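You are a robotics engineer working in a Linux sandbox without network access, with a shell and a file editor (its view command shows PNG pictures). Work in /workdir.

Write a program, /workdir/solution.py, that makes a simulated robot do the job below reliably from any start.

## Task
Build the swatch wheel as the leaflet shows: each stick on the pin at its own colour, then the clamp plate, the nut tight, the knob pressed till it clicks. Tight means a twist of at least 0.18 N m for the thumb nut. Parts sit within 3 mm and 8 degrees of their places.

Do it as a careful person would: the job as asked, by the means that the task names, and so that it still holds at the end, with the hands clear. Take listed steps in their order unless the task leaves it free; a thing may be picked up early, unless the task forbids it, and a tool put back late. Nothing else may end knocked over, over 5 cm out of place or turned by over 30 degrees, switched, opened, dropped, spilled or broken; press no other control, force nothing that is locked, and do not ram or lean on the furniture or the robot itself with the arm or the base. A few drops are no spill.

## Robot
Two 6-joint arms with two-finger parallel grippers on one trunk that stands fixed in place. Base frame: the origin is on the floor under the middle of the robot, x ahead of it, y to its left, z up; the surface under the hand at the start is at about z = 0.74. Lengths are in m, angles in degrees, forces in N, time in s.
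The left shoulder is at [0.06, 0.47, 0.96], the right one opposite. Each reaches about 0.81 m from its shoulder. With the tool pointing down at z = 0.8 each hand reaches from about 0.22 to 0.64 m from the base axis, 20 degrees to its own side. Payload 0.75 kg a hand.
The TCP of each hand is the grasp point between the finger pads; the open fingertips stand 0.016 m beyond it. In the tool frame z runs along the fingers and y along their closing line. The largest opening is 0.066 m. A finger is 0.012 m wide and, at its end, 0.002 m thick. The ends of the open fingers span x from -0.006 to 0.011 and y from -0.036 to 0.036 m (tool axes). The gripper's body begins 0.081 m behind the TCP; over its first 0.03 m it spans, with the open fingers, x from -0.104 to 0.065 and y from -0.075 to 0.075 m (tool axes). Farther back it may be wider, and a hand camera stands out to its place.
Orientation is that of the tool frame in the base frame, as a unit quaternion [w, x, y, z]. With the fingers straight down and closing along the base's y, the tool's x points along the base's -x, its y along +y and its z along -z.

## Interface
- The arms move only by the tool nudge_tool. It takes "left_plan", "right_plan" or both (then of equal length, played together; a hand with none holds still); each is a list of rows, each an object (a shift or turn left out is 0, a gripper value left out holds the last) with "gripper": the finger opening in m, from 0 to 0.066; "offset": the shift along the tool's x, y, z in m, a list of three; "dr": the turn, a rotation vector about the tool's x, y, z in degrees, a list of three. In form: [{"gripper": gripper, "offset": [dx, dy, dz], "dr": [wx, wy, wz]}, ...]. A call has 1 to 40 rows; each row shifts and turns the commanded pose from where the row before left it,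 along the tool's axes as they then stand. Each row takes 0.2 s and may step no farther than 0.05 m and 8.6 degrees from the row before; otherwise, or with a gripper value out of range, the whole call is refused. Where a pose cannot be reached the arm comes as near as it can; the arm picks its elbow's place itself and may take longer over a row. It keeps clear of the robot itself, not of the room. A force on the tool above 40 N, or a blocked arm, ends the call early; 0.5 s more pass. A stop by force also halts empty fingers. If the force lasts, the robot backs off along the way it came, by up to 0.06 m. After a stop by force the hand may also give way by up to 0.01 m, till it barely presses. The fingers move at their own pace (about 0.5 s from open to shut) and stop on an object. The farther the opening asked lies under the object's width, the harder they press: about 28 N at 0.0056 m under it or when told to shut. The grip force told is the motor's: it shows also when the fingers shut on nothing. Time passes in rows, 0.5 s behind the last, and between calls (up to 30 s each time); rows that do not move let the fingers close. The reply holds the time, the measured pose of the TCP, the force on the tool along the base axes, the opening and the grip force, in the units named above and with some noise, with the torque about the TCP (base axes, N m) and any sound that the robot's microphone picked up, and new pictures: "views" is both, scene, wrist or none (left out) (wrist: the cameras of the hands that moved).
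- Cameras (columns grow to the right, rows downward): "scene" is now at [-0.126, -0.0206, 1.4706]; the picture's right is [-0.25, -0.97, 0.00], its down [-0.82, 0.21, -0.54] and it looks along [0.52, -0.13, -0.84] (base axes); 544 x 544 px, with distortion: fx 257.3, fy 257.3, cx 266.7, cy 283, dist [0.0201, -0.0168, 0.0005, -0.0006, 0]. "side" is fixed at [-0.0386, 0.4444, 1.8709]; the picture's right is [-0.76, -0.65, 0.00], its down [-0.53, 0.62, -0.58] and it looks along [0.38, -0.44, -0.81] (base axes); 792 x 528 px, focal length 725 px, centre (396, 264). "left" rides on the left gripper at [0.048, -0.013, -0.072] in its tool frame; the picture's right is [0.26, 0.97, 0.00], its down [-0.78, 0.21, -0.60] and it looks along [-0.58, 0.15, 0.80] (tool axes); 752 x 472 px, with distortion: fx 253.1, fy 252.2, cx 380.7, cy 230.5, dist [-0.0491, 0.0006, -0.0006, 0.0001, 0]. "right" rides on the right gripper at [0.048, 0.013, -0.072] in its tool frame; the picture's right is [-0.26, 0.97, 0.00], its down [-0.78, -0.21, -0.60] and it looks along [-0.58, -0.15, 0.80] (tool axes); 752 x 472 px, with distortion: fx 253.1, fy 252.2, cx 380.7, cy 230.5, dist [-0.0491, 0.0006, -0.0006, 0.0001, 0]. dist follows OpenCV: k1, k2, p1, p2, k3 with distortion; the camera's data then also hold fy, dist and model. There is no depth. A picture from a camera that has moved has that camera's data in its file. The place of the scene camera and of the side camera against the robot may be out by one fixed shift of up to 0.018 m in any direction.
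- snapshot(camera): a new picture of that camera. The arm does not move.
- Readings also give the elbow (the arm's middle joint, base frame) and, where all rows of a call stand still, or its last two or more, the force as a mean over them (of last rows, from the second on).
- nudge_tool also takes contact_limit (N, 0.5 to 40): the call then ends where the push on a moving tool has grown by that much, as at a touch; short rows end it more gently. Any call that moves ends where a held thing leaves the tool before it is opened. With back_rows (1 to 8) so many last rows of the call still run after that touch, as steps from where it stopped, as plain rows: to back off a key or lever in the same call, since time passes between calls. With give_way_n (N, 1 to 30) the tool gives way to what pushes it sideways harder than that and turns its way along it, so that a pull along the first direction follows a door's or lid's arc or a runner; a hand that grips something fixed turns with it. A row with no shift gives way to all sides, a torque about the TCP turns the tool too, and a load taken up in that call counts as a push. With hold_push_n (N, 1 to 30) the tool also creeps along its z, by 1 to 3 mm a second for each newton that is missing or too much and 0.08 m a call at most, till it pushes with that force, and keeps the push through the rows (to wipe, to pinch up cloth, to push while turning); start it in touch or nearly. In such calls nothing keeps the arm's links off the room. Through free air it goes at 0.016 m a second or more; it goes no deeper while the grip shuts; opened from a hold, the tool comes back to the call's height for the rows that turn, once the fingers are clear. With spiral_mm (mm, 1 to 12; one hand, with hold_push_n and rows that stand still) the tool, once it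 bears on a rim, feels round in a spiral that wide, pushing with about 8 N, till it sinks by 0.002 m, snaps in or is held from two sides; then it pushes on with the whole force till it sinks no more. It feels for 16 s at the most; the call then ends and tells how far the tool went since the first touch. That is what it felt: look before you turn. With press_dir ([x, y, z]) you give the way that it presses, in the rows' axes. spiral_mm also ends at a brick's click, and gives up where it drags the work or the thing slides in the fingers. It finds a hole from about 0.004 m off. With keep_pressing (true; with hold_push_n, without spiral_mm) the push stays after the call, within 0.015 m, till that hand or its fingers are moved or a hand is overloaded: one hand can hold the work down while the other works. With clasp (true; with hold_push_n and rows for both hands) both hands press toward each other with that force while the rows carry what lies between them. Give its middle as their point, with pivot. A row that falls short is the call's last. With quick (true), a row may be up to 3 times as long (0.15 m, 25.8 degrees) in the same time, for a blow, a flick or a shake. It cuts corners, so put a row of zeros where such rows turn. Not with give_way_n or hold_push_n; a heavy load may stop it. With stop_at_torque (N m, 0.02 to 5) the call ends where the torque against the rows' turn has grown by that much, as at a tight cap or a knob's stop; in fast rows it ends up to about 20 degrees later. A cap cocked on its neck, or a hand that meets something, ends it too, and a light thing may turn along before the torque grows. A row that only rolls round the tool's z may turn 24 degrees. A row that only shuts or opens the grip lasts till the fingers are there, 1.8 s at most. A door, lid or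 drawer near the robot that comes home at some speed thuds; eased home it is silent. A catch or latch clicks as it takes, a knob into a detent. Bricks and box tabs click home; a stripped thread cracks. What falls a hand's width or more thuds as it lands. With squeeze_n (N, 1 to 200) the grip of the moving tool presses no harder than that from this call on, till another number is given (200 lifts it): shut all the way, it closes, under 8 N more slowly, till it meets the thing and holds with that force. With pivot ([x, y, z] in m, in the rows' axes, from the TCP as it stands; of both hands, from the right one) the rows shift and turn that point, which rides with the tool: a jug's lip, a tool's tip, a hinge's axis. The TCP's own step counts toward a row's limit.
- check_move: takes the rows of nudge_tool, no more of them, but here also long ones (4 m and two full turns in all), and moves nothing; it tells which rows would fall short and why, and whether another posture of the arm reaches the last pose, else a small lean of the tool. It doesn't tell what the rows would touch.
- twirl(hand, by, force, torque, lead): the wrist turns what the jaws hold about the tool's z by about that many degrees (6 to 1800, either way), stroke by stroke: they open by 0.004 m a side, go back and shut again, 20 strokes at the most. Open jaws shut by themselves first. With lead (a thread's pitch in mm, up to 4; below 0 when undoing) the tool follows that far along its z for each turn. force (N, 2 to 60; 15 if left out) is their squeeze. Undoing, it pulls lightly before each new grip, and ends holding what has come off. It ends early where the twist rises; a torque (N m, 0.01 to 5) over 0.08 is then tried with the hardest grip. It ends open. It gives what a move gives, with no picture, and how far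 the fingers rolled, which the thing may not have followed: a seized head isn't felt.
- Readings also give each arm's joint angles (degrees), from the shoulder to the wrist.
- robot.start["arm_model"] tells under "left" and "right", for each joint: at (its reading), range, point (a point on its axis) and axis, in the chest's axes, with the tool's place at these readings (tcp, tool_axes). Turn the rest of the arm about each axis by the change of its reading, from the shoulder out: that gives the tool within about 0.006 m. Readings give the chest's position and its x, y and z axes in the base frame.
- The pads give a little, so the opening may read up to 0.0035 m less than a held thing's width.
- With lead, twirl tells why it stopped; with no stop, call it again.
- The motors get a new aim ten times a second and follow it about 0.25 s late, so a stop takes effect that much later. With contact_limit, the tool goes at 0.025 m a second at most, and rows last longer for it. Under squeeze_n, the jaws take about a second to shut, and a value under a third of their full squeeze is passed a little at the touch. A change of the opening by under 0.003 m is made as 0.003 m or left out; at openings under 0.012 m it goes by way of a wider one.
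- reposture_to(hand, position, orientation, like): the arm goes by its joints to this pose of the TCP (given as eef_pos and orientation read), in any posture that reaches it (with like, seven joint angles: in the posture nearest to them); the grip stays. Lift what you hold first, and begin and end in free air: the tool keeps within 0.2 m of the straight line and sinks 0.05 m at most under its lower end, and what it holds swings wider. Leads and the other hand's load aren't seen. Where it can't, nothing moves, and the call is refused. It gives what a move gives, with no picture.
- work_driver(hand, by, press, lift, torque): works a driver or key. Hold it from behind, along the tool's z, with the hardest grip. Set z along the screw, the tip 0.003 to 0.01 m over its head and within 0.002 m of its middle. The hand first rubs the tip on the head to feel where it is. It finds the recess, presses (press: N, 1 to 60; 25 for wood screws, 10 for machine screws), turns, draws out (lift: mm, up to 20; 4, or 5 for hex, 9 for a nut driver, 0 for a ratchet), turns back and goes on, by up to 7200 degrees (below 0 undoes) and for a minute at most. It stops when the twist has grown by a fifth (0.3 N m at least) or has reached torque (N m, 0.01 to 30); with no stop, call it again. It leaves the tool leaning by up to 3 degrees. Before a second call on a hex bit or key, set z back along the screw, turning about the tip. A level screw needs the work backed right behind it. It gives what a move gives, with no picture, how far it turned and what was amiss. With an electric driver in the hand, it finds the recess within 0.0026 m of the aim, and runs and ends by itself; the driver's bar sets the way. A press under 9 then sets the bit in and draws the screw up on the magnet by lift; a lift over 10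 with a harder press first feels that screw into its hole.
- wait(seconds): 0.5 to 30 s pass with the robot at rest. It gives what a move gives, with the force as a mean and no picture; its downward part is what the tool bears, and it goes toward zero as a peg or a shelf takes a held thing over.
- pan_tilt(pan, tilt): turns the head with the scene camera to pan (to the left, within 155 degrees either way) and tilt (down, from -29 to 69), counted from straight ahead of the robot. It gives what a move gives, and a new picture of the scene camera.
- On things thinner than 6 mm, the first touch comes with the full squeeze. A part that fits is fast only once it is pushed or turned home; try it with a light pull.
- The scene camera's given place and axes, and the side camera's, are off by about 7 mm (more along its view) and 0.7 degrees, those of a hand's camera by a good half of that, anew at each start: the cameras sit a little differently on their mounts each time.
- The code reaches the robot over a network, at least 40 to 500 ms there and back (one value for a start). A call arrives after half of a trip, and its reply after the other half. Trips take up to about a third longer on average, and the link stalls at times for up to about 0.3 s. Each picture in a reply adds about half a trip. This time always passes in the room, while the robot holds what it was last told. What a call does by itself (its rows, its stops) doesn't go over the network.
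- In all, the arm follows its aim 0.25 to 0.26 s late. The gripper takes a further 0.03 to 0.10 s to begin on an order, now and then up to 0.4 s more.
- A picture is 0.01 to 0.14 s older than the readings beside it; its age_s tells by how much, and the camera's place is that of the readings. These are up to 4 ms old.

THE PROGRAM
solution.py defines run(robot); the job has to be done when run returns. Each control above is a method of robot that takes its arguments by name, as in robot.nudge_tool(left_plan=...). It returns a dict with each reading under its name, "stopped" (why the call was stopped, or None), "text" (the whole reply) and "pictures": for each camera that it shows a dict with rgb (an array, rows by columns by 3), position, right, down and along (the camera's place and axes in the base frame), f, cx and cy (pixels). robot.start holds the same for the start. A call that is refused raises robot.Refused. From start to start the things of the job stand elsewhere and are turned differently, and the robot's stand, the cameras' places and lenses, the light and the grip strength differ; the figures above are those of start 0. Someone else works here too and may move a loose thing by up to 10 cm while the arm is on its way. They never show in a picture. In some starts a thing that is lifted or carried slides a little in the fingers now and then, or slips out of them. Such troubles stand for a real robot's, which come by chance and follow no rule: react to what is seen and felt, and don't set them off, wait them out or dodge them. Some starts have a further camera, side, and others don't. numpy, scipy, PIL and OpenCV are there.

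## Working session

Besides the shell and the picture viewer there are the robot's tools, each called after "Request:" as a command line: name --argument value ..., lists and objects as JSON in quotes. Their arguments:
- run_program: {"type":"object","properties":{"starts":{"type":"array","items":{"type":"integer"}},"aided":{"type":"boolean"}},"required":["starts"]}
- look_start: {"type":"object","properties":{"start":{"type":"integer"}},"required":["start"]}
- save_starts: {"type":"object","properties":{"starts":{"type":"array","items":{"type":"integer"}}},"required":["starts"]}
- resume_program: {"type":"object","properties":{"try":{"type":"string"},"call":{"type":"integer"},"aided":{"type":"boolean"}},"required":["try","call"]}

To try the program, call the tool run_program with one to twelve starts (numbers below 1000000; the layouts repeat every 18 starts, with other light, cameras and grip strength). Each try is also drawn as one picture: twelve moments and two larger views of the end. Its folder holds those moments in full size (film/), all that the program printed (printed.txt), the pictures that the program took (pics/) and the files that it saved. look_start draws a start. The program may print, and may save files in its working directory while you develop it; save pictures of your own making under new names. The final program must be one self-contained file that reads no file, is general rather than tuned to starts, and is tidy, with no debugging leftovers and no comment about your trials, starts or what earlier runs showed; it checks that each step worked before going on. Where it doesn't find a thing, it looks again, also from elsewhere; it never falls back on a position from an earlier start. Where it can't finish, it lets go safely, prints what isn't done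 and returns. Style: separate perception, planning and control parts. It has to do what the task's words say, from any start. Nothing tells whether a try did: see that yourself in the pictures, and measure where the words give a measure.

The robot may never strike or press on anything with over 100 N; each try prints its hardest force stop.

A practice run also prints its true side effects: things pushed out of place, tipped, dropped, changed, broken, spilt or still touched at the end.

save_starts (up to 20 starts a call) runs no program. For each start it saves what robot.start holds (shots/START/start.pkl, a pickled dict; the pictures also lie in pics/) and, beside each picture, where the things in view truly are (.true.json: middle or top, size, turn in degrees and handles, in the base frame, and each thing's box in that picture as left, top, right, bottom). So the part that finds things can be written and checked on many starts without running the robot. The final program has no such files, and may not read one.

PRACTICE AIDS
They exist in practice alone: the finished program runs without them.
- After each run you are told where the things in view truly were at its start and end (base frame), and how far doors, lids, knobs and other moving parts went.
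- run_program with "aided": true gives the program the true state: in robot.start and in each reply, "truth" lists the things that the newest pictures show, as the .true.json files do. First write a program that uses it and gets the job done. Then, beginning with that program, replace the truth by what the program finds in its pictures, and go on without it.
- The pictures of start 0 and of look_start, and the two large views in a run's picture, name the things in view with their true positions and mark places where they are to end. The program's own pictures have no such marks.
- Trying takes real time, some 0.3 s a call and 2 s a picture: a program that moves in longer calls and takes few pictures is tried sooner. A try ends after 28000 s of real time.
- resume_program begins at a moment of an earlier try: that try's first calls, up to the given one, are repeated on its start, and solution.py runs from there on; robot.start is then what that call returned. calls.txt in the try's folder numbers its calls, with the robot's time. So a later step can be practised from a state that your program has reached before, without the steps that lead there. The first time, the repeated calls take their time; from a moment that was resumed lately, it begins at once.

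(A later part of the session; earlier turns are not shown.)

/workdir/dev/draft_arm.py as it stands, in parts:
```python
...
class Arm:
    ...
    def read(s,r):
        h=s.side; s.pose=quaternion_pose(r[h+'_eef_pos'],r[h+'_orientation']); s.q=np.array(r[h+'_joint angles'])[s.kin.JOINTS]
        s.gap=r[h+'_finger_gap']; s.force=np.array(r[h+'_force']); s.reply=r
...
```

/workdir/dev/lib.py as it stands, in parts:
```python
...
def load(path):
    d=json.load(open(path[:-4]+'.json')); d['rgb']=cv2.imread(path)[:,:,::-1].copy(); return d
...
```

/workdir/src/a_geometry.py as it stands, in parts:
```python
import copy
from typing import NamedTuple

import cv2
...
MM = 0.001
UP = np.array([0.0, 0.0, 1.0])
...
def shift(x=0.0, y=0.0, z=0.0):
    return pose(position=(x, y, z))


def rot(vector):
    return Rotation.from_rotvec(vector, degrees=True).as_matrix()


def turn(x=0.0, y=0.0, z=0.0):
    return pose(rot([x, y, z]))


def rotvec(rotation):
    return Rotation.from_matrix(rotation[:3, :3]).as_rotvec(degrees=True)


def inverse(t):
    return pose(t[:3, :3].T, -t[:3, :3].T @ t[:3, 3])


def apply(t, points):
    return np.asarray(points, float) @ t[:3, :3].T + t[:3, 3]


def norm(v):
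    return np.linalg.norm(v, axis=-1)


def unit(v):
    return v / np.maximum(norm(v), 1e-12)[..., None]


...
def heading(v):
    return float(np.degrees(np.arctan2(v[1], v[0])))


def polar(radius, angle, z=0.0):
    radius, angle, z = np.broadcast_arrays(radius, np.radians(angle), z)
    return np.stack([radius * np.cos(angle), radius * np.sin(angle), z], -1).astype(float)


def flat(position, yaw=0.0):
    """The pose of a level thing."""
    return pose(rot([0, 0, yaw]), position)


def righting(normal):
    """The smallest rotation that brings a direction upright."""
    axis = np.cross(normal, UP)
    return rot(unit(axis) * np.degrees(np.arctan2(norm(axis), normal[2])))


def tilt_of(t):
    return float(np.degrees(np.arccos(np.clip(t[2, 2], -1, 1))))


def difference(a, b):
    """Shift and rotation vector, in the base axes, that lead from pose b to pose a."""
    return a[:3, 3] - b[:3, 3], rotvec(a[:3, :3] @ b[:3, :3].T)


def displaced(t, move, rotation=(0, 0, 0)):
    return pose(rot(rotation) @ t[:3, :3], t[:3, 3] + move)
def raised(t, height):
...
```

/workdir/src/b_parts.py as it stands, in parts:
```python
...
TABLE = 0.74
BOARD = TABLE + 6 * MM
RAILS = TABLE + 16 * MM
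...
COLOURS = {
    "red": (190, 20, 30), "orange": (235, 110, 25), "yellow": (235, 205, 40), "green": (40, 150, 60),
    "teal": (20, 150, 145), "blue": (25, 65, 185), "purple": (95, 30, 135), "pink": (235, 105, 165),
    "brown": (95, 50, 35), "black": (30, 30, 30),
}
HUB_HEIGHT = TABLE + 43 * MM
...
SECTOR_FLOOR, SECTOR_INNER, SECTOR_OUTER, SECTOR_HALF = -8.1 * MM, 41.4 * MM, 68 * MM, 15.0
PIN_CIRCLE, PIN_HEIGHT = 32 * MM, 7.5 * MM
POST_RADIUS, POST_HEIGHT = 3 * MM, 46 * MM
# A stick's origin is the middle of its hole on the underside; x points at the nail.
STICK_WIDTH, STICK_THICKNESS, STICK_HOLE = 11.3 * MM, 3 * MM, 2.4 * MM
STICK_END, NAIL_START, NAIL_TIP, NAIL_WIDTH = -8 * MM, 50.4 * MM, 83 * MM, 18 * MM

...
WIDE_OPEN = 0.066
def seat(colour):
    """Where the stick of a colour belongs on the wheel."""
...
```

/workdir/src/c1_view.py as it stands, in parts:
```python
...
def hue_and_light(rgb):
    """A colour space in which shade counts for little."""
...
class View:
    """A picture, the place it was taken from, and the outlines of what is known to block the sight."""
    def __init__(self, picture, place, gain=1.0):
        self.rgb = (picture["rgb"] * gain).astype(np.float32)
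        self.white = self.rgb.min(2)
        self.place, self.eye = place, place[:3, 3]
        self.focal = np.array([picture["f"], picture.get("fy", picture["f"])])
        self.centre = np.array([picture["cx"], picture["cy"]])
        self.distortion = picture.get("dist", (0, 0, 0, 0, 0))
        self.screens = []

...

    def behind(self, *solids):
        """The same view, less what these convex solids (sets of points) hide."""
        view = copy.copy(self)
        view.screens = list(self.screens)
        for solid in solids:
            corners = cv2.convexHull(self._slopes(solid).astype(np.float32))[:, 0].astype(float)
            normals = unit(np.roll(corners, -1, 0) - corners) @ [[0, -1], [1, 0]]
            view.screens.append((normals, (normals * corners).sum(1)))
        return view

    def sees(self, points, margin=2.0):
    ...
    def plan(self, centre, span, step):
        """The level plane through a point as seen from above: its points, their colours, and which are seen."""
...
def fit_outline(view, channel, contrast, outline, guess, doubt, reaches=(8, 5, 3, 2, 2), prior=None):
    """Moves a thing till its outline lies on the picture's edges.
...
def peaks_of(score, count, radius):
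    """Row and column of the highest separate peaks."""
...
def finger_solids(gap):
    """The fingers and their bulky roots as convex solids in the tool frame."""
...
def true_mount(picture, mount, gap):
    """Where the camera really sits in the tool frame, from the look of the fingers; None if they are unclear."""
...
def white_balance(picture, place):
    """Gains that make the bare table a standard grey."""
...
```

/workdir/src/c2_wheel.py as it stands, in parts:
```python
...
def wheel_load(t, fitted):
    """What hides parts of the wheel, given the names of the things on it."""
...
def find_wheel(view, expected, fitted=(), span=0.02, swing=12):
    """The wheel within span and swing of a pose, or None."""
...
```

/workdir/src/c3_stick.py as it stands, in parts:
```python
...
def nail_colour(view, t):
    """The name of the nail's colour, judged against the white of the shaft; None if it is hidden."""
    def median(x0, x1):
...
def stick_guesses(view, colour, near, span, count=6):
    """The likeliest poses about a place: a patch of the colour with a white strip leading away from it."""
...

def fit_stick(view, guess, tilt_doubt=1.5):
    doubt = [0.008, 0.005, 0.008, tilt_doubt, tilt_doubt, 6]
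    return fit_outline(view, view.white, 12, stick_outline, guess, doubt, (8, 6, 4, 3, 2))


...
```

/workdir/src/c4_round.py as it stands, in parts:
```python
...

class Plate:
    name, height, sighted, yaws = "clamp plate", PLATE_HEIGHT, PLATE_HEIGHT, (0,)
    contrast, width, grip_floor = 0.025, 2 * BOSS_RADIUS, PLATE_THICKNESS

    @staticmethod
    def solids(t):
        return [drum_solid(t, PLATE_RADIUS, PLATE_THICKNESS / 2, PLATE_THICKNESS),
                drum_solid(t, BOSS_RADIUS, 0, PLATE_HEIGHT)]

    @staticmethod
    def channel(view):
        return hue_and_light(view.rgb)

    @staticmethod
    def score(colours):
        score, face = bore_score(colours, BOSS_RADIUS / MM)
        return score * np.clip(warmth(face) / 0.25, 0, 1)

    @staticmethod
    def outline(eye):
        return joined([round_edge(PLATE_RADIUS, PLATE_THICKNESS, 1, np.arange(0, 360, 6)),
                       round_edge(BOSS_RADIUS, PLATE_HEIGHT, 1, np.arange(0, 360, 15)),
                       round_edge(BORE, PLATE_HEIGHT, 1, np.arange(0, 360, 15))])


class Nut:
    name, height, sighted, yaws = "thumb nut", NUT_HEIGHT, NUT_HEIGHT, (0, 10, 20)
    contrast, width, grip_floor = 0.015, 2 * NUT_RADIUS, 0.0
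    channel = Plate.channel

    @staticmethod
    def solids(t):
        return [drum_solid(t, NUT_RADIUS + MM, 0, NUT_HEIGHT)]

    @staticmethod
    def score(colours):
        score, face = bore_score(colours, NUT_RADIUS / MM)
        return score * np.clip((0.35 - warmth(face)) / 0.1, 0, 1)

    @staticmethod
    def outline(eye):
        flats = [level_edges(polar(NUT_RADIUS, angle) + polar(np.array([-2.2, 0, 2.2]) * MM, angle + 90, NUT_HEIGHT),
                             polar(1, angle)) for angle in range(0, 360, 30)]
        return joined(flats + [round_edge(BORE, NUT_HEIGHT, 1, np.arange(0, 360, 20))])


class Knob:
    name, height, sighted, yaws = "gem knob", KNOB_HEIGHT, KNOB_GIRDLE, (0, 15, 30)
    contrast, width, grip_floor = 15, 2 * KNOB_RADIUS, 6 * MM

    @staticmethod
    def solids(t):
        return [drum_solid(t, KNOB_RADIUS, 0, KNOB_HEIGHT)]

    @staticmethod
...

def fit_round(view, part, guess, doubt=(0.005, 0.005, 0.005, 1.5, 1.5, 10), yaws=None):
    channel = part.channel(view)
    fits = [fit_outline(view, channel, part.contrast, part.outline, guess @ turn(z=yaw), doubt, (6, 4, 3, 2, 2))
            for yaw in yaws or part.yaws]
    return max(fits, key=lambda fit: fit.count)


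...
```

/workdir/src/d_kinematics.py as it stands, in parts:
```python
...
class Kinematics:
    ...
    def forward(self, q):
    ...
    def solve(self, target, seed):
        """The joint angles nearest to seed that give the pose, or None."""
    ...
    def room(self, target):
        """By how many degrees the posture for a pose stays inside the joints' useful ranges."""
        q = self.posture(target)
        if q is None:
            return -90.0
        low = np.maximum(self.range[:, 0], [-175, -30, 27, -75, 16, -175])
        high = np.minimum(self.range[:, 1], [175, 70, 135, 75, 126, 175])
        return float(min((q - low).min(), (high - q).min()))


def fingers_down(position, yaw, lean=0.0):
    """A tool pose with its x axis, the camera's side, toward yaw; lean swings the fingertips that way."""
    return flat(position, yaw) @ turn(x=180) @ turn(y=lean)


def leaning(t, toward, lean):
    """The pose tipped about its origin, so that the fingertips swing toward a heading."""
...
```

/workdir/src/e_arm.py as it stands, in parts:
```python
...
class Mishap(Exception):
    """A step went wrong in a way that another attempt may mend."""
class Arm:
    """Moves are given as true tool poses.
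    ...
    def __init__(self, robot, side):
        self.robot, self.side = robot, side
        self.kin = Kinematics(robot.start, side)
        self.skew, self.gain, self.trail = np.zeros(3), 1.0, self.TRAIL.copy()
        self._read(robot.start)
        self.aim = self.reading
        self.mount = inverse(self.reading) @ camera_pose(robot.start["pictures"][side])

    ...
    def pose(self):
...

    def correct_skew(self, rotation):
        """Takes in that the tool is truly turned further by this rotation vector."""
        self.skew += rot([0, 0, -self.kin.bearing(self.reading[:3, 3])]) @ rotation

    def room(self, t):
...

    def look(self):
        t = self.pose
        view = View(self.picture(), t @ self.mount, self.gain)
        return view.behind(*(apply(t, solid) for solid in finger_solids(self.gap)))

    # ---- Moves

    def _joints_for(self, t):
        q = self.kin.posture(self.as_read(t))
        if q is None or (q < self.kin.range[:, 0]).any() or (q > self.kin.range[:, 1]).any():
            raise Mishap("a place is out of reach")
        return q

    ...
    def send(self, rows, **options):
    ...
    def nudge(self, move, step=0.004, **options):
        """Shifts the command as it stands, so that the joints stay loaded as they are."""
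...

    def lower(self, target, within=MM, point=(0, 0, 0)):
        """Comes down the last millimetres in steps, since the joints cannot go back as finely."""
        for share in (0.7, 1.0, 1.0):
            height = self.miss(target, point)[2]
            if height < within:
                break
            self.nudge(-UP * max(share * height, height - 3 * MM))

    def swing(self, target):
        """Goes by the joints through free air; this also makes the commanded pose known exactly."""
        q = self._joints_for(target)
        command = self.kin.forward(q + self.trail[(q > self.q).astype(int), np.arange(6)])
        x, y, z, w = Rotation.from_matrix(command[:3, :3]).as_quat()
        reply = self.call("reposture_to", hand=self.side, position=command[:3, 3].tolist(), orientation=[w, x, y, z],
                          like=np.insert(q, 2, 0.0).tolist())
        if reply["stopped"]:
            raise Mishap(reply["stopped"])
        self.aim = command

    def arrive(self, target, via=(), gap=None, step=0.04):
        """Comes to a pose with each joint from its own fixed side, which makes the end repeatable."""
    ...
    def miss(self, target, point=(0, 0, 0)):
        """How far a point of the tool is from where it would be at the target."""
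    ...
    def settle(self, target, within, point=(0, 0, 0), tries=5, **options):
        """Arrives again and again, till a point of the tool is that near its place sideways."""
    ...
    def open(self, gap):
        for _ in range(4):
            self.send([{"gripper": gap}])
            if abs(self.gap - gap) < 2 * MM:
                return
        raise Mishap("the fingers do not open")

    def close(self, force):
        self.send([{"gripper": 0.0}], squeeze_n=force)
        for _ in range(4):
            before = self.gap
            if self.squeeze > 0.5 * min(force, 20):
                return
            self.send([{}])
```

View /workdir/v/m.png

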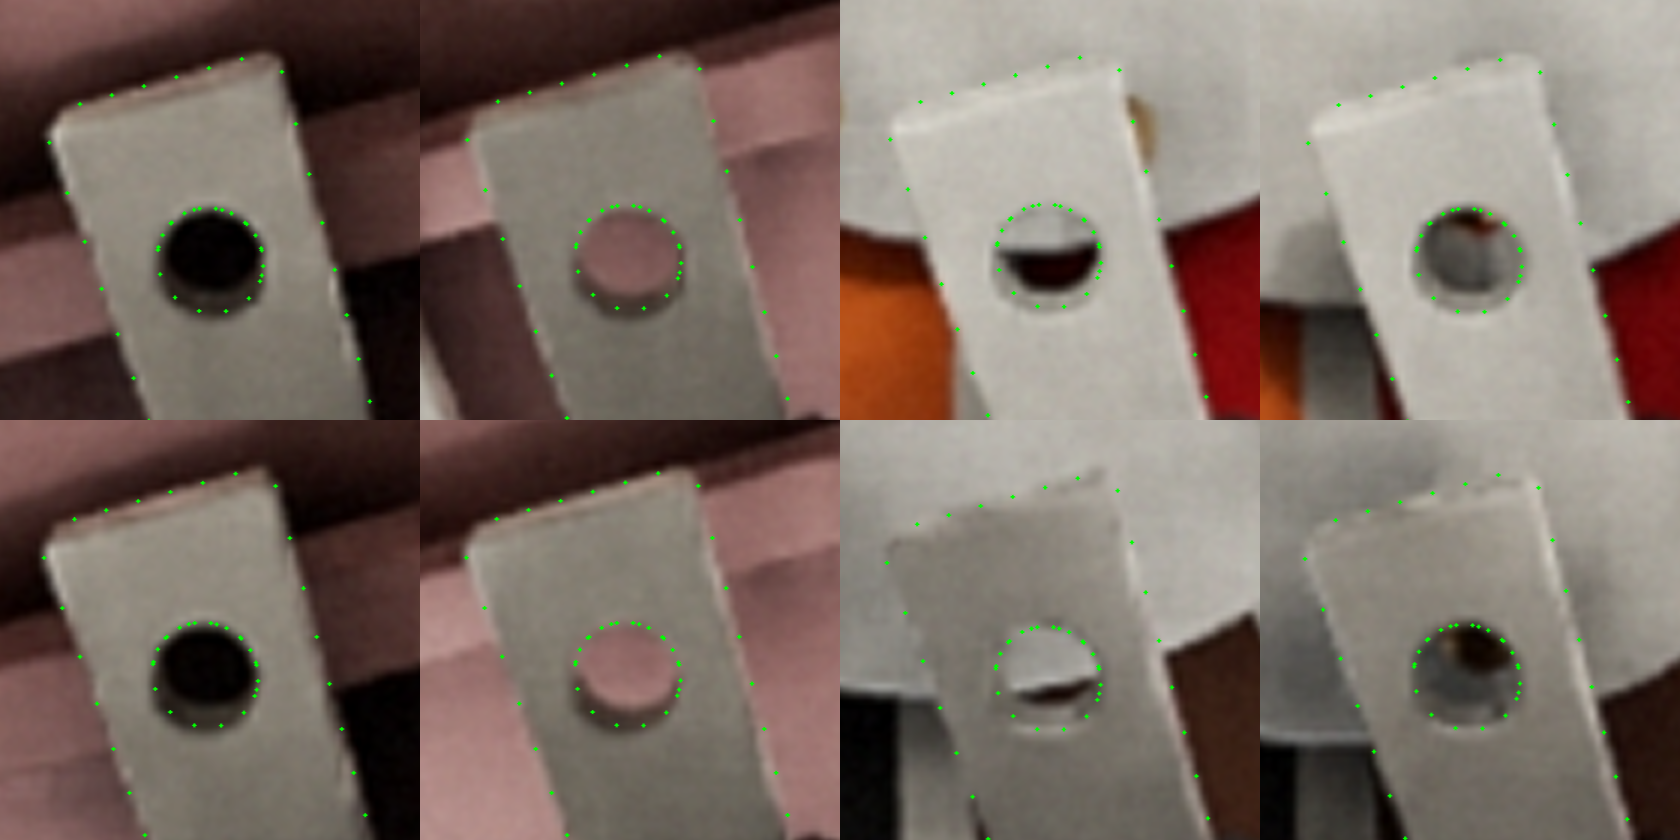

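```bash
cd /workdir && python3 - <<'E'
s=open('src/b_parts.py').read()
s=s.replace("11.3 * MM, 3 * MM, 2.4 * MM","11.3 * MM, 3 * MM, 2.75 * MM").replace("-8 * MM, 50.4 * MM, 83 * MM","-8.5 * MM, 49.9 * MM, 82.5 * MM")
open('src/b_parts.py','w').write(s)

s=open('src/c3_stick.py').read()
a=s.index('def fit_stick')
s=s[:a]+'''class Stick:
    width, opening = STICK_WIDTH, 0.026
    solids = staticmethod(stick_solid)

    def __init__(self, colour):
        self.name = colour

    def find(self, view, near, span):
        """The stick with its hole within span of a place, or None."""
        best = None
        for guess in stick_guesses(view, self.name, near, span):
            fit = fit_outline(view, view.white, 12, stick_outline, guess, [0.008, 0.005, 0.008, 1.5, 1.5, 6],
                              (8, 6, 4, 3, 2))
            good = fit.count >= 25 and fit.support > (best.support if best else 0.6)
            if good and nail_colour(view, fit.pose) == self.name:
                best = fit
                if best.support > 0.85:
                    break
        return best

    @staticmethod
    def refit(view, guess):
        """The stick near a pose that is fairly well known, against whatever background."""
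        return fit_outline(view, view.hues * np.float32([1, 1, 1, 3]), 0.02, stick_outline, guess,
                           [0.004, 0.0015, 0.0015, 1, 2, 1], (6, 4, 3, 2, 2))
'''
open('src/c3_stick.py','w').write(s)

s=open('src/c1_view.py').read()
s=s.replace("        self.white = self.rgb.min(2)\n","        self.white, self.hues = self.rgb.min(2), hue_and_light(self.rgb)\n")
open('src/c1_view.py','w').write(s)

s=open('src/c4_round.py').read()
a=s.index('class Plate'); b=s.index('def fit_round')
body=s[a:b]
body=body.replace("class Plate:","class Plate(RoundPart):").replace("class Nut:","class Nut(RoundPart):").replace("class Knob:","class Knob(RoundPart):")
body=body.replace('''    @staticmethod
    def channel(view):
        return hue_and_light(view.rgb)

''','').replace("    channel = Plate.channel\n","")
head='''class RoundPart:
    """What the three have in common. Each is sought in the level plane at its height sighted, and
    tried at each of its yaws; the fingertips may go down to its height grip_floor."""

    opening = 0.05

    @staticmethod
    def channel(view):
        return view.hues

    def find(self, view, near, span):
        """The part, standing upright within span of a place, or None."""
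        points, colours, seen = view.plan(near + UP * self.sighted, span + 0.025, MM)
        score = self.score(colours) * seen * (norm((points - near)[..., :2]) < span)
        best = None
        for row, column in peaks_of((score * (score > 0.15)).astype(np.float32), 4, 8):
            fit = self.refit(view, flat(points[row, column] - UP * self.sighted), 5 * MM, 1.5)
            level = abs(fit.pose[2, 3] - near[2]) < 0.02
            if level and fit.count >= 20 and fit.support > (best.support if best else 0.62):
                best = fit
        return best

    def refit(self, view, guess, slack=2 * MM, tilt=2.0):
        channel, doubt = self.channel(view), [slack] * 3 + [tilt, tilt, 10]
        fits = [fit_outline(view, channel, self.contrast, self.outline, guess @ turn(z=yaw), doubt, (6, 4, 3, 2, 2))
                for yaw in self.yaws]
        return max(fits, key=lambda fit: fit.count)


'''
open('src/c4_round.py','w').write(s[:a]+head+body.rstrip()+'\n')

s=open('src/d_kinematics.py').read()
s=s.replace('''        return float(min((q - low).min(), (high - q).min()))''','''        return float((np.minimum(q - low, high - q) * [1, 1, 1, 1, 1, 4]).min())''')
s=s.replace('''"""By how many degrees the posture for a pose stays inside the joints' useful ranges."""''','''"""How far the posture for a pose stays inside the joints' useful ranges; the wrist's roll needs least."""''')
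s=s.replace('''def fingers_down(position, yaw, lean=0.0):
    """A tool pose with its x axis, the camera's side, toward yaw; lean swings the fingertips that way."""
    return flat(position, yaw) @ turn(x=180) @ turn(y=lean)
''','''def fingers_down(position, yaw):
    """A tool pose with its x axis, the camera's side, toward yaw."""
    return flat(position, yaw) @ turn(x=180)
''')
s='\n\n'+s.lstrip()+'''

TRAVEL_HEIGHT = TABLE + 0.135
HOVER = 0.04
BENCH = 0.315           # at this x the wheel is clear of the robot and the boards, and both hands reach it upright
PAD = shift(-4 * MM, 0, -16 * MM)       # from the middle of the fingertips' ends to the TCP


def roomiest(arm, candidates, enough=10.0):
    """The first pose that leaves the joints enough room, there and above it; else the roomiest, or None."""
    best, most = None, 0.0
    for t in candidates:
        room = min(arm.room(t), arm.room(raised(t, HOVER)))
        if room >= enough:
            return t
        if room > most:
            best, most = t, room
    return best


def overhead(arm, t):
    """The pose lifted to the travel height, and drawn in as far as that needs."""
    lifted = raised(t, max(TRAVEL_HEIGHT - t[2, 3], 0))
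    inward = polar(-1, arm.kin.bearing(t[:3, 3]))
    drawn = [displaced(lifted, inward * distance) for distance in (0, 0.015, 0.03, 0.05)]
    return next((t for t in drawn if arm.room(t) > 0), lifted)


def parking(arm):
    return fingers_down([0.35, 0.46 * arm.sign, TRAVEL_HEIGHT + 0.02], 180)


def viewpoint(arm, spot, distance, swivel=0.0):
    """A tool pose from which the camera sees a spot clear of the fingers."""
    bearing = arm.kin.bearing(spot)
    sight = arm.mount[:3, 3] + distance * unit(np.array([-0.2, 0.05 * arm.sign, 1.0]))
    poses = (leaning(fingers_down(spot, bearing + 180 + swivel), bearing, lean) @ shift(*-sight)
             for lean in (0, 8, 16, 24, 32, 40, -10, -20))
    return roomiest(arm, (raised(t, max(TRAVEL_HEIGHT - t[2, 3], 0)) for t in poses), 5)


def search_spots(first):
    """Places all over the table's reachable part, the nearest to the first one first."""
    spots = [np.array([x, y, BOARD]) for x in (0.26, 0.38, 0.5, 0.61) for y in np.arange(-0.5, 0.51, 0.2)]
    return [first] + sorted(spots, key=lambda spot: norm(spot - first))


def stick_grip(stick, lean=0.0, twist=0.0):
    """Across the shaft, with the camera over the hole and the fingertips a little under the underside."""
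    tips = stick @ shift(23 * MM, 0, (5 * np.sin(np.radians(lean)) - 6.5) * MM)
    return tips @ turn(z=twist) @ turn(y=180 + lean) @ PAD


def round_grip(part, place, toward, lean, swivel=0.0):
    """From above with the part's axis through the TCP, the fingertips swung toward a heading."""
    middle = place + UP * (part.grip_floor + 7 * MM)
    depth = 16 * MM - (4.5 * MM - 9 * MM * np.sin(np.radians(lean))) / np.cos(np.radians(lean))
    return leaning(fingers_down(middle, toward + 180 + swivel), toward, lean) @ shift(z=-depth)


def grip_for(arm, part, t):
    """How an arm takes a part that lies at a pose, or None if it cannot."""
    if isinstance(part, Stick):
        stick = flat(t[:3, 3], heading(t[:3, 0])) if tilt_of(t) < 6 else t
        return roomiest(arm, (stick_grip(stick, lean, twist)
                              for lean in range(0, 25, 4) for twist in (0, 3, -3, 6, -6, 8, -8)))
    return roomiest(arm, (round_grip(part, t[:3, 3], arm.kin.bearing(t[:3, 3]), lean) for lean in range(0, 40, 3)), 7)


def expected_hold(part, grip, t):
    """A part's pose in the tool frame once the closing fingers have lined it up."""
    hold = inverse(grip) @ t
    if isinstance(part, Stick):
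        along = hold[:3, 0]
        hold = pose(rot([0, np.degrees(np.arctan2(-along[2], along[0])), 0]), hold[:3, 3])
    hold[1, 3] = 0.0
    return hold


def post_grip(arm, wheel):
    middle = wheel[:3, 3] + UP * 0.027
    bearing = arm.kin.bearing(middle)
    return roomiest(arm, (leaning(fingers_down(middle, bearing + 180), bearing, lean) @ shift(-4 * MM)
                          for lean in range(0, 56, 4)), 5)


def drag_route(arm, wheel, goal):
    """Tool poses that draw the gripped wheel out from between the boards and on to the goal, as far as they reach."""
    start = wheel[:3, 3]
    corners = [start, np.array([min(start[0], BENCH + 0.045), start[1], start[2]]), np.r_[goal[:2], start[2]]]
    route = []
    for a, b in zip(corners, corners[1:]):
        for point in np.linspace(a, b, int(norm(b - a) / 0.012) + 2)[1:]:
            t = displaced(arm.pose, point - start)
            if arm.room(t) < 2 and len(route) > 2:
                return route
            route.append(t)
    return route


def seat_room(arm, wheel, colour, hold):
    target = wheel @ seat(colour) @ inverse(hold)
    return min(arm.room(target), arm.room(raised(target, 0.025)))


def bench_place(arm, wheel, room_at):
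    """A place for the wheel, other than where it stands, that suits an arm; room_at judges a wheel pose."""
    places = [flat([BENCH, y * arm.sign, wheel[2, 3]], heading(wheel[:3, 0])) for y in (0.055, 0.015, 0.095, -0.025)]
    places = [place for place in places if norm((place - wheel)[:2, 3]) > 0.03]
    far = norm((places[0] - wheel)[:2, 3]) > 0.07
    return (places[0] if far else max(places, key=lambda place: min(room_at(place), 12)))[:3, 3]


def upright_hold(arm, place, hold):
    """The yaw at which an arm best holds a round part upright at a place, or None."""
    bearing = arm.kin.bearing(place)
    yaws = bearing + 180 - heading(inverse(hold)[:3, 0]) + np.array([0, 25, -25, 50, -50, 80, -80, 110, -110])
    target = roomiest(arm, (flat(place, yaw) @ inverse(hold) for yaw in yaws), 12)
    return None if target is None else heading((target @ hold)[:3, 0])
'''
open('src/d_kinematics.py','w').write(s)

s=open('src/e_arm.py').read()
s=s.replace("        self.robot, self.side = robot, side\n","        self.robot, self.side, self.sign = robot, side, 1 if side == \"left\" else -1\n        self.held, self.hold = None, None\n")
s=s.replace('''    def correct_skew(self, rotation):
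        """Takes in that the tool is truly turned further by this rotation vector."""
        self.skew += rot([0, 0, -self.kin.bearing(self.reading[:3, 3])]) @ rotation
''','''    def level_by(self, t):
        """Corrects the skew by a thing that is known to stand level, and gives that thing's pose anew."""
        in_tool = inverse(self.pose) @ t
        self.skew += rot([0, 0, -self.kin.bearing(self.reading[:3, 3])]) @ rotvec(righting(t[:3, 2]))
        t = self.pose @ in_tool
        return flat(t[:3, 3], heading(t[:3, 0]))
''')
a=s.index('    def lower('); b=s.index('    def swing(')
s=s[:a]+'''    def lower(self, target, point=(0, 0, 0), push=5 * MM):
        """Comes down the last of the way in steps, and tells how far short it stayed; push limits the pressing."""
        allowed = self.miss(target, point)[2] + push
        for share in (0.7, 1.0, 1.0):
            height = self.miss(target, point)[2]
            step = min(max(share * height, height - 3 * MM), allowed)
            if height < MM or step < 0.5 * MM:
                break
            self.nudge(-UP * step)
            allowed -= step
        return self.miss(target, point)[2]

    def rise(self, height):
        self.move(raised(self.pose, height), step=0.015)

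    def fly(self, target):
        """Goes up to the travel height, and over to above the target."""
        move, rotation = difference(target, self.pose)
        if norm(move[:2]) < 0.025 and norm(rotation) < 12 and self.pose[2, 3] > target[2, 3] - 0.01:
            return
        if self.pose[2, 3] < TRAVEL_HEIGHT - 0.01:
            self.move(raised(self.pose, min(0.03, TRAVEL_HEIGHT - self.pose[2, 3])), overhead(self, self.pose))
        self.swing(overhead(self, target))

'''+s[b:]
s=s.replace('''        for _ in range(4):
            self.send([{"gripper": gap}])
''','''        self.held = None
        for _ in range(4):
            self.send([{"gripper": gap}])
''')
s=s.replace('''    def close(self, force):
        self.send([{"gripper": 0.0}], squeeze_n=force)
        for _ in range(4):
            before = self.gap
            if self.squeeze > 0.5 * min(force, 20):
                return
            self.send([{}])
''','''    def close(self):
        self.send([{"gripper": 0.0}])
        for _ in range(3):
            if self.squeeze < 10:
                self.send([{}])

    def grips(self, width):
        return -4.5 * MM < self.gap - width < 2.5 * MM and self.squeeze > 10
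''')
open('src/e_arm.py','w').write(s)
E
cat > src/f_bench.py <<'E'


# ======================================================================================
# Control: finding, taking and moving things
# ======================================================================================

STICKS = [Stick(colour) for colour in COLOURS]
PLATE, NUT, KNOB = Plate(), Nut(), Knob()
PARTS = STICKS + [PLATE, NUT, KNOB]


class Bench:
    """Both arms, and what is known of the things on the table. One arm works while the other is parked."""

    def __init__(self, robot):
        self.robot = robot
        self.arms = [Arm(robot, side) for side in ("left", "right")]
        self.working = None
        self.wheel = flat([0.56, 0.0, HUB_HEIGHT])
        self.wheel_seen_by = None
        self.fitted = []        # the names of the parts on the wheel
        self.lying = {}         # the poses of the loose parts, as last seen
        self.hints = {}         # where to begin the search for a part that has gone astray

    def other(self, arm):
        return self.arms[1 - self.arms.index(arm)]

    def nearer_arm(self, point):
        return min(self.arms, key=lambda arm: norm(point - arm.kin.shoulder))

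    def travel(self, arm, target):
        if target is None:
            raise Mishap("a place is out of reach")
        if self.working is self.other(arm):
            self.working.fly(parking(self.working))
        self.working = arm
        arm.fly(target)

    def calibrate(self):
        """Measures each camera's place on its hand and the colour of its light, over the bare table."""
        for arm in sorted(self.arms, key=lambda arm: -arm.sign * arm.pose[1, 3]):
            nominal, mounts = arm.mount, [true_mount(self.robot.start["pictures"][arm.side], arm.mount, arm.gap)]
            arm.open(WIDE_OPEN)
            for y, yaw in ((0.33, 90), (0.4, 120), (0.3, 60)):
                arm.swing(fingers_down([0.33, y * arm.sign, 0.86], yaw * arm.sign))
                picture = arm.picture()
                mounts.append(true_mount(picture, nominal, arm.gap))
                if mounts[-1] is not None:
                    break
            arm.mount = ([nominal] + [mount for mount in mounts if mount is not None])[-1]
            arm.gain = white_balance(picture, arm.pose @ arm.mount)
            arm.fly(parking(arm))

    # ---- The wheel

    def sight_wheel(self, arm, view, span=0.13):
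        """Brings the wheel's pose up to date from a view; tells whether it was seen."""
        if arm.held:
            view = view.behind(*arm.held.solids(arm.pose @ arm.hold))
        fit = find_wheel(view, self.wheel, self.fitted) if self.wheel_seen_by else None
        if fit is None or fit.support < 0.75:
            fits = [fit, find_wheel(view, self.wheel, self.fitted, span, 180)]
            fit = max(filter(None, fits), key=lambda fit: fit.support, default=None)
        if fit is None or not sectors_match(view, fit.pose, self.fitted):
            self.wheel_seen_by = None
            return False
        self.wheel, self.wheel_seen_by = arm.level_by(fit.pose), arm
        return True

    def locate_wheel(self, arm=None):
        """Looks at the wheel with an arm's camera, and searches for it if it is not where it was."""
        for index, spot in enumerate(search_spots(self.wheel[:3, 3])):
            spot = np.r_[spot[:2], self.wheel[2, 3]]
            looker = arm if arm and index == 0 else self.nearer_arm(spot)
            target = viewpoint(looker, spot, 0.21)
            if target is not None:
                self.travel(looker, target)
                self.wheel = flat(spot, heading(self.wheel[:3, 0]))
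                if self.sight_wheel(looker, looker.look()):
                    return
        raise Mishap("the wheel is nowhere to be seen")

    def see_wheel(self, arm, view=None):
        """Looks at the wheel from where the arm stands, and else from elsewhere; tells whether it had stayed put."""
        before = self.wheel
        if not self.sight_wheel(arm, view or arm.look()):
            self.locate_wheel(arm)
            return False
        move, rotation = difference(self.wheel, before)
        return norm(move[:2]) < 0.012 and abs(rotation[2]) < 8

    def move_wheel(self, arm, goal):
        """Draws the wheel by its post to a place, with as many grips as the reach asks for."""
        for _ in range(7):
            if norm((self.wheel[:3, 3] - goal)[:2]) < 0.015:
                return
            if arm.held or post_grip(arm, self.wheel) is None:
                arm = self.other(arm)
            grip = post_grip(arm, self.wheel)
            self.travel(arm, grip)
            arm.move(raised(grip, HOVER + 0.005), gap=0.05)
            if not self.see_wheel(arm) or post_grip(arm, self.wheel) is None:
                continue
            grip = post_grip(arm, self.wheel)
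            arm.move(raised(grip, HOVER), gap=0.03)
            arm.move(grip, step=0.015)
            arm.close()
            if arm.grips(2 * POST_RADIUS):
                start, route = arm.pose, drag_route(arm, self.wheel, goal)
                arm.move(*route)
                arm.nudge(-arm.miss(route[-1]) * [1, 1, 0])
                self.wheel, self.wheel_seen_by = displaced(self.wheel, arm.miss(start) * [1, 1, 0]), None
            arm.open(0.03)
            arm.rise(HOVER + 0.005)
            arm.open(WIDE_OPEN)
            self.see_wheel(arm)
        raise Mishap("the wheel does not come to its place")

    def present_wheel(self, arm, room_at, enough):
        """Sees to it that the wheel stands where an arm has room for the work at hand."""
        for moves in range(5):
            on_bench = abs(self.wheel[0, 3] - BENCH) < 0.035
            if on_bench and room_at(self.wheel) >= (enough if moves < 2 else 1):
                if self.wheel_seen_by is arm:
                    return
                self.locate_wheel(arm)
            else:
                self.move_wheel(arm, bench_place(arm, self.wheel, room_at))
        if room_at(self.wheel) < 1:
            raise Mishap("the wheel cannot be brought within reach")

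    # ---- Loose parts

    def is_loose(self, part, t):
        """False for what is drawn on the leaflet behind the work, or is one of the sticks on their pins."""
        seats = [self.wheel @ seat(name) for name in self.fitted if name in COLOURS and isinstance(part, Stick)]
        taken = any(norm(s[:2, 3] - t[:2, 3]) < 0.012 and norm(difference(s, t)[1]) < 15 for s in seats)
        return not taken and t[0, 3] < 0.69 and TABLE - 0.015 < t[2, 3] < HUB_HEIGHT + 0.04

    def sight(self, part, view, near, span):
        """Notes where a loose part lies if a view shows it; tells whether it does."""
        levels = [near[2]] + ([HUB_HEIGHT + 3 * MM] if norm((near - self.wheel[:3, 3])[:2]) < span + 0.06 else [])
        for level in levels:
            fit = part.find(view, np.r_[near[:2], level], span)
            if fit and self.is_loose(part, fit.pose):
                self.lying[part] = fit.pose
                return True
        return False

    def locate(self, part):
        """Looks from place after place till the part is found, and notes other parts on the way."""
        trays = [np.array([0.54, y, BOARD + 4 * MM]) for y in (-0.25, 0.25, -0.38, 0.38)]
        first = [self.hints[part]] if part in self.hints else trays
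        for swivel in (0, 70):
            for spot in first[:-1] + search_spots(first[-1]):
                if part in self.lying:
                    return
                arm = self.nearer_arm(spot)
                target = viewpoint(arm, spot, 0.22, swivel * arm.sign)
                if target is None:
                    continue
                self.travel(arm, target)
                view = arm.look()
                for sought in PARTS:
                    wanted = sought not in self.lying and sought.name not in self.fitted
                    if wanted and not any(arm.held is sought for arm in self.arms):
                        self.sight(sought, view, spot, 0.15)
        if part not in self.lying:
            raise Mishap(f"the {part.name} is nowhere to be seen")

    def forget(self, part, place):
        self.lying.pop(part, None)
        self.hints[part] = np.r_[place[:2], BOARD]

    def taker(self, part):
        """The arm that is to take a part."""
        self.locate(part)
        first = self.nearer_arm(self.lying[part][:3, 3])
        for arm in (first, self.other(first)):
            if grip_for(arm, part, self.lying[part]) is not None:
                return arm
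        self.forget(part, self.lying[part][:3, 3])
        raise Mishap(f"the {part.name} lies out of reach")

    def approach(self, arm, part):
        """Hovers over a part till it is seen where the hand expects it, and gives the grip."""
        for _ in range(4):
            place = self.lying[part][:3, 3]
            grip = grip_for(arm, part, self.lying[part])
            self.travel(arm, grip)
            arm.arrive(raised(grip, HOVER), gap=WIDE_OPEN)
            view = arm.look()
            if not (self.sight(part, view, place, 0.03) or self.sight(part, view, place, 0.13)):
                break
            anew = grip_for(arm, part, self.lying[part])
            if anew is not None and norm(anew[:3, 3] - grip[:3, 3]) < 0.015 and norm(difference(anew, grip)[1]) < 12:
                return anew
        self.forget(part, place)
        raise Mishap(f"the {part.name} is not where it was")

    def take(self, arm, part):
        grip = self.approach(arm, part)
        lying = self.lying[part]
        arm.settle(raised(grip, 0.018), 1.6 * MM, tries=3, gap=part.opening)
        arm.lower(grip, push=3 * MM)
        arm.close()
        if not arm.grips(part.width):
            arm.open(part.opening)
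            arm.rise(HOVER)
            raise Mishap(f"the fingers missed the {part.name}")
        arm.held, arm.hold = part, expected_hold(part, arm.pose, lying)
        self.forget(part, lying[:3, 3])
        arm.rise(0.03)
        self.check_hold(arm, arm.look())

    def check_hold(self, arm, view):
        """Measures anew how the part sits in the fingers, where it may have slid or tipped."""
        part = arm.held
        if not arm.grips(part.width):
            raise Mishap(f"the {part.name} has slipped out")
        hold = held_pose(view, part, arm.pose, arm.hold)
        if hold is not None:
            arm.hold = hold
        return hold is not None

    def set_down(self, arm):
        """Lays what the hand holds on a free spot of the table, close to its arm."""
        part = arm.held
        others = np.array([t[:3, 3] for t in self.lying.values()] + [self.wheel[:3, 3]])
        spots = [np.array([x, y * arm.sign, TABLE]) for x, y in ((0.37, 0.27), (0.36, 0.36), (0.28, 0.24))]
        spot = max(spots, key=lambda spot: min(norm((others - spot)[:, :2]).min(), 0.08))
        yaw = upright_hold(arm, spot, arm.hold)
        if yaw is None:
            raise Mishap(f"there is no place to lay the {part.name} down")
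        target = flat(spot, yaw) @ inverse(arm.hold)
        self.travel(arm, target)
        arm.arrive(raised(target, 0.015))
        arm.lower(raised(target, -4 * MM), push=3 * MM)
        self.lying[part] = arm.pose @ arm.hold
        arm.open(part.opening)
        arm.rise(HOVER)
E
cat >> src/c4_round.py <<'E'


def held_pose(view, part, tool, hold):
    """A part's pose in the tool frame, sought near its last one as it may slide or tip between the pads; or None."""
    pads, best = shift(4 * MM, 0, 9 * MM), None
    for sink, slide, pitch in [(0, 0, 0)] + [(sink, slide, pitch) for pitch in (0, 8, -8, 18, -18, 30, -30)
                                             for slide in (0, 4, -4) for sink in (0, 4)][1:]:
        slipped = shift(slide * MM, 0, sink * MM) @ pads @ turn(y=pitch) @ inverse(pads)
        fit = part.refit(view, tool @ slipped @ hold)
        if fit.count >= 14 and fit.support > (best.support + 0.08 if best else 0.6):
            best = fit
        if best and best.support > 0.75:
            break
    return inverse(tool) @ best.pose if best else None
E
cat >> src/c2_wheel.py <<'E'


def sectors_match(view, t, fitted):
    """Whether the colours lie as the pose has them; the outline alone also fits a sector further on."""
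    clear, palette = view.behind(*wheel_load(t, fitted)), hue_and_light(np.array(list(COLOURS.values())))
    patch = polar(np.linspace(50, 64, 5)[:, None] * MM, np.linspace(-12, 12, 9), SECTOR_FLOOR).reshape(-1, 3)
    misses = np.zeros(10)
    for index in range(10):
        points = apply(t @ turn(z=-36 * index), patch)
        seen = clear.sees(points)
        if seen.sum() >= 5:
            misses += np.roll(norm(palette - np.median(hue_and_light(view.colours(points))[seen], 0)), -index)
    return misses.argmin() == 0
E
cat > src/g_job.py <<'E'


# ======================================================================================
# The job
# ======================================================================================

class Job(Bench):

    def holder(self, part):
        return next((arm for arm in self.arms if arm.held is part), None)

    # ---- Sticks

    def fit_stick(self, stick):
        arm = self.holder(stick)
        if arm is None:
            arm = self.taker(stick)
            hold = expected_hold(stick, grip_for(arm, stick, self.lying[stick]), self.lying[stick])
            self.present_wheel(arm, lambda wheel: seat_room(arm, wheel, stick.name, hold), 8)
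            self.take(arm, stick)
        self.hover_stick(arm, stick)
        self.thread_stick(arm, stick)
        arm.open(0.02)
        arm.rise(0.035)
        arm.open(WIDE_OPEN)
        self.confirm_stick(arm, stick)

    def over_seat(self, arm, height):
        return raised(self.wheel @ seat(arm.held.name), height) @ inverse(arm.hold)

    def hover_stick(self, arm, stick):
        for _ in range(4):
            if seat_room(arm, self.wheel, stick.name, arm.hold) < 1:
                self.present_wheel(arm, lambda wheel: seat_room(arm, wheel, stick.name, arm.hold), 4)
            self.travel(arm, self.over_seat(arm, 0.025))
            arm.arrive(self.over_seat(arm, 0.025))
            view = arm.look()
            self.check_hold(arm, view)
            if self.see_wheel(arm, view) and seat_room(arm, self.wheel, stick.name, arm.hold) >= 1:
                return
        raise Mishap("the wheel does not stay under the hand")

    def stick_offset(self, arm):
        """Where the held stick's hole is seen to be, in the frame of its seat."""
        view = arm.look()
        self.check_hold(arm, view)
        if not self.see_wheel(arm, view):
            raise Mishap("the wheel has moved")
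        return (inverse(self.wheel @ seat(arm.held.name)) @ arm.pose @ arm.hold)[:3, 3]

    def thread_stick(self, arm, stick):
        """Brings the hole over the pin and lowers it, again and again till it is seen to be on."""
        clear = PIN_HEIGHT + 3.5 * MM
        arm.arrive(self.over_seat(arm, clear))
        self.stick_offset(arm)
        for _ in range(8):
            hole = arm.hold[:3, 3]
            if norm(arm.miss(self.over_seat(arm, clear), hole)[:2]) > 0.7 * MM:
                arm.settle(self.over_seat(arm, clear), 0.7 * MM, hole)
            arm.lower(self.over_seat(arm, 1.5 * MM), hole)
            offset = self.stick_offset(arm)
            if offset[2] < PIN_HEIGHT - 3.2 * MM and norm(offset[:2]) < 1.8 * MM:
                return
            arm.rise(max(clear - offset[2], 5 * MM))
            arm.arrive(self.over_seat(arm, clear))
        raise Mishap(f"the {stick.name} stick does not go onto its pin")

    def confirm_stick(self, arm, stick):
        self.fitted.append(stick.name)
        view = arm.look()
        if self.see_wheel(arm, view) and stick_is_seated(arm.as_now(view), self.wheel, stick):
            return
        self.fitted.remove(stick.name)
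        self.forget(stick, self.wheel[:3, 3])
        raise Mishap(f"the {stick.name} stick is not on its pin")

    def fit_sticks(self, sticks):
        """One step of the leaflet; an arm does all its sticks before the other takes over."""
        while pending := [stick for stick in sticks if stick.name not in self.fitted]:
            for stick in pending:
                self.persist(self.locate, stick)
            last = self.wheel_seen_by or self.nearer_arm(self.wheel[:3, 3])
            self.persist(self.fit_stick, max(pending, key=lambda s: self.nearer_arm(self.lying[s][:3, 3]) is last))

    # ---- The whole

    def recover(self):
        """After a mishap: notes what has slipped out, and draws the working hand clear."""
        arm = self.working
        if arm is None:
            return
        if arm.held and not arm.grips(arm.held.width):
            self.forget(arm.held, arm.pose[:3, 3])
            arm.held = None
        if not arm.held:
            arm.open(float(np.clip(arm.gap + 8 * MM, 0.02, WIDE_OPEN)))
        if arm.pose[2, 3] < TRAVEL_HEIGHT - 0.02:
            arm.rise(0.03)

    def persist(self, step, *arguments, tries=6):
        for left in reversed(range(tries)):
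            try:
                return step(*arguments)
            except Mishap as mishap:
                if not left:
                    raise
                print(f"Trying again: {mishap}")
            with suppress(Mishap):
                self.recover()

    def build(self):
        self.persist(self.calibrate)
        self.persist(self.locate_wheel)
        self.fit_sticks(STICKS[:5])
        self.fit_sticks(STICKS[5:])
E
cat >> src/c3_stick.py <<'E'


def stick_is_seated(view, wheel, stick):
    place = wheel @ seat(stick.name)
    fit = stick.refit(view, place)
    move, rotation = difference(fit.pose, place)
    near = norm(move[:2]) < 2 * MM and abs(move[2]) < 2.5 * MM and norm(rotation) < 4.5
    return near and fit.count >= 25 and fit.support > 0.55 and nail_colour(view, fit.pose) in (stick.name, None)
E
python3 - <<'E'
s=open('/workdir/src/a_geometry.py').read()
s=s.replace("import copy\n","import copy\nfrom contextlib import suppress\n"); open('/workdir/src/a_geometry.py','w').write(s)
s=open('/workdir/src/e_arm.py').read()
s=s.replace('''    def look(self):
        t = self.pose
        view = View(self.picture(), t @ self.mount, self.gain)
        return view.behind(*(apply(t, solid) for solid in finger_solids(self.gap)))
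''','''    def look(self):
        t = self.pose
        view = View(self.picture(), t @ self.mount, self.gain)
        return view.behind(*(apply(t, solid) for solid in finger_solids(self.gap)))

    def as_now(self, view):
        """The latest view, placed by the skew as it has been corrected since."""
        return view.placed(self.pose @ self.mount)
''')
open('/workdir/src/e_arm.py','w').write(s)
s=open('/workdir/src/c1_view.py').read()
s=s.replace('''    def behind(self''','''    def placed(self, place):
        view = copy.copy(self)
        view.place, view.eye = place, place[:3, 3]
        return view

    def behind(self''')
open('/workdir/src/c1_view.py','w').write(s)
E
cat > dev/hook.py <<'E'


# ---- development hooks
import pickle,time
np.set_printoptions(precision=4, suppress=True, linewidth=200)
LOG=[]; TRUTH={}; JOB=[]; DEPTH=[0]
_call=Arm.call
def _logged(self,name,**kw):
    r=_call(self,name,**kw)
    keep={k:v for k,v in r.items() if k!='pictures'}
    for t in r.get('truth',[]): TRUTH[t['name']]=t
    j=JOB[0] if JOB else None
    LOG.append(dict(n=len(LOG)+1,name=name,side=self.side,kw=kw,r=keep,pose=self.pose,reading=self.reading,mount=self.mount,gain=self.gain,gap=self.gap,skew=self.skew.copy(),q=self.q,hold=self.hold,held=self.held and self.held.name,
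        wheel=j and j.wheel,fitted=j and list(j.fitted),state=j and pickle.dumps(_state(j))))
    if name!='snapshot':
        qa=self.kin.solve(self.aim,self.q); h=self.side
        extra=[l for l in r['text'].split('\n') if not l.startswith(('clock','left_','right_','chest','head pan','left joints','right joints','truth'))]
        print('  [%d %.0f] %s %s'%(len(LOG),r['clock'],h[0],name[:6] if name!='nudge_tool' else len(kw.get(h+'_plan',[]))),np.round(self.pose[:3,3]*1e3,1),'e',None if qa is None or name=='reposture_to' else np.round(qa-self.q,1),'q',np.round(self.q).astype(int),'F',r[h+'_force'],'g %.1f %.0f'%(self.gap*1e3,self.squeeze),*extra)
    else: print('  [%d] picture'%len(LOG))
    return r
Arm.call=_logged
def _state(j):
    return dict(arms=[{k:(v.name if k=='held' and v else v) for k,v in vars(a).items() if k not in('robot','kin')} for a in j.arms],working=j.working and j.working.side,seen=j.wheel_seen_by and j.wheel_seen_by.side,
        wheel=j.wheel,fitted=j.fitted,lying={p.name:t for p,t in j.lying.items()},hints={p.name:t for p,t in j.hints.items()})
def restore(j,blob):
    s=pickle.loads(blob); P={p.name:p for p in PARTS}; A={a.side:a for a in j.arms}
    for a,d in zip(j.arms,s['arms']): vars(a).update(d); a.held=P.get(a.held)
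    j.working=A.get(s['working']); j.wheel_seen_by=A.get(s['seen']); j.wheel=s['wheel']; j.fitted=s['fitted']; j.lying={P[n]:t for n,t in s['lying'].items()}; j.hints={P[n]:t for n,t in s['hints'].items()}
def show(t): return '%s tilt(%.1f %.1f) yaw %.1f'%(np.round(t[:3,3]*1e3,1),*np.degrees(t[:2,2]),heading(t[:3,0]))
def showfit(f): return None if f is None else '%s s%.2f n%d'%(show(f.pose),f.support,f.count)
def _fmt(x):
    if isinstance(x,Fit): return showfit(x)
    if isinstance(x,np.ndarray): return show(x) if x.shape==(4,4) else str(np.round(x*1e3,1))
    return getattr(x,'name',getattr(x,'side',None)) or (str(x) if isinstance(x,(bool,np.bool_,str,float,type(None))) else '')
def _trace(owner,name,entry=False):
    f=owner[name] if isinstance(owner,dict) else getattr(owner,name,None)
    if f is None: return
    def g(*a,**k):
        tag=' '.join(filter(None,[name]+[_fmt(x) for x in a if not isinstance(x,(float,)) and not(isinstance(x,np.ndarray) and x.ndim==2)]))
        if entry: print('#',tag)
        r=f(*a,**k)
        if not entry and (r is not None or name!='find'): print('   ',tag,'->',_fmt(r))
        return r
    if isinstance(owner,dict): owner[name]=g
    else: setattr(owner,name,g)
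for n in('find_wheel','held_pose','stick_is_seated'): _trace(globals(),n)
for c in(Stick,RoundPart): _trace(c,'find')
for n in('stick_offset','post_offset','height_on_post'): _trace(Job,n)
for n in('fit_stick','move_wheel','locate_wheel','take','thread_stick','recover','set_down','fit_plate','fit_nut','fit_knob','tighten','press_knob','slip_on'): _trace(Job,n,True)
_init=Job.__init__
def _jinit(self,robot): _init(self,robot); JOB[:]=[self]
Job.__init__=_jinit
_run=run
def run(robot):
    try: _run(robot)
    finally:
        pickle.dump(LOG,open('log.pkl','wb'))
E
cat > dev/e8.py <<'E'


def run(robot):
    Job(robot).build()
E
dev/mk.sh dev/e8.py; cat > dev/w1.py <<'E'
exec(open('/workdir/solution.py').read())
import pickle
class R: start=pickle.load(open('/workdir/shots/4/start.pkl','rb'))
j=Job(R); L,Rr=j.arms
for a in j.arms:
    print(a.room(parking(a)))
    for s in ([0.56,0,HUB_HEIGHT],[0.315,0.0,HUB_HEIGHT],[0.54,0.25*a.sign,0.75],[0.54,0.38*a.sign,0.75],[0.26,0.5*a.sign,0.75],[0.61,0.1*a.sign,0.75],[0.26,0.1*a.sign,0.75]):
        t=viewpoint(a,np.array(s),0.22); print(s,None if t is None else (show(t),round(a.room(t))))
    for y,yaw in((0.085,180),(0.085,200),(0.085,160),(0.2,180),(0.3,180),(0.43,180),(0.43,175)):
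        s=flat([0.55,y*a.sign,RAILS],yaw); t0=time.time(); g=grip_for(a,STICKS[0],s); print(y,yaw,None if g is None else (show(g),round(a.room(g)),show(expected_hold(STICKS[0],g,s))),round(time.time()-t0,2))
    break
# sink of joint-linear swings
for p,q in(((0.52,0.1,0),(0.26,0.05,-10)),((0.52,0.4,10),(0.37,0.0,150)),((0.35,0.46,180),(0.56,0.05,140))):
    A,B=[L._joints_for(overhead(L,leaning(fingers_down([x,y,0.8],w),L.kin.bearing(np.array([x,y,0])),25 if x>0.55 else 10))) for x,y,w in(p,q)]
    print(np.round([L.kin.forward(A+(B-A)*s)[2,3] for s in np.linspace(0,1,7)],3))
E
python3 dev/w1.py
```

```text
7.519999289812816
[0.56, 0, 0.783] ('[523.3  38.5 916.3] tilt(17.0 -16.0) yaw 136.8', 24)
[0.315, 0.0, 0.783] ('[320.3  -3.6 926.3] tilt(0.0 0.0) yaw 118.5', 26)
[0.54, 0.25, 0.75] ('[546.4 250.3 893.3] tilt(0.0 0.0) yaw 155.4', 30)
[0.54, 0.38, 0.75] ('[546.1 381.8 893.3] tilt(0.0 0.0) yaw 169.4', 38)
[0.26, 0.5, 0.75] ('[313.4 510.9 882.7] tilt(-19.4 -2.9) yaw -171.5', 13)
[0.61, 0.1, 0.75] ('[567.6 132.  883.3] tilt(19.3 -13.0) yaw 146.1', 29)
[0.26, 0.1, 0.75] ('[265.3  96.4 893.3] tilt(0.0 0.0) yaw 118.4', 39)
0.085 180 ('[519.8  85.  765.4] tilt(11.9 -0.0) yaw -0.0', 11, '[27.6  0.  15.4] tilt(11.9 0.0) yaw 180.0') 0.08
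0.085 200 ('[519.4  74.9 764.9] tilt(19.0 4.7) yaw 14.0', 10, '[27.1  0.  19.3] tilt(19.6 0.0) yaw 180.0') 0.34
0.085 160 ('[522.6  95.  765.5] tilt(7.5 -2.7) yaw -20.0', 11, '[27.6  0.  13.5] tilt(8.0 0.0) yaw 180.0') 0.07
0.2 180 ('[523.  200.  765.5] tilt(-0.0 0.0) yaw -0.0', 19, '[27.   0.   9.5] tilt(-0.0 -0.0) yaw 180.0') 0.01
0.3 180 ('[523.  300.  765.5] tilt(-0.0 0.0) yaw -0.0', 27, '[27.   0.   9.5] tilt(-0.0 -0.0) yaw 180.0') 0.01
0.43 180 ('[523.  429.8 765.5] tilt(-0.0 -0.0) yaw 3.0', 12, '[27.   0.   9.5] tilt(-0.0 -0.0) yaw 180.0') 0.01
0.43 175 ('[523.1 431.8 765.5] tilt(-0.0 -0.0) yaw 3.0', 11, '[26.8  0.   9.5] tilt(-0.0 -0.0) yaw 180.0') 0.02
[0.875 0.877 0.878 0.879 0.878 0.877 0.875]
[0.875 0.876 0.877 0.877 0.877 0.876 0.875]
[0.875 0.89  0.898 0.9   0.897 0.888 0.875]
```

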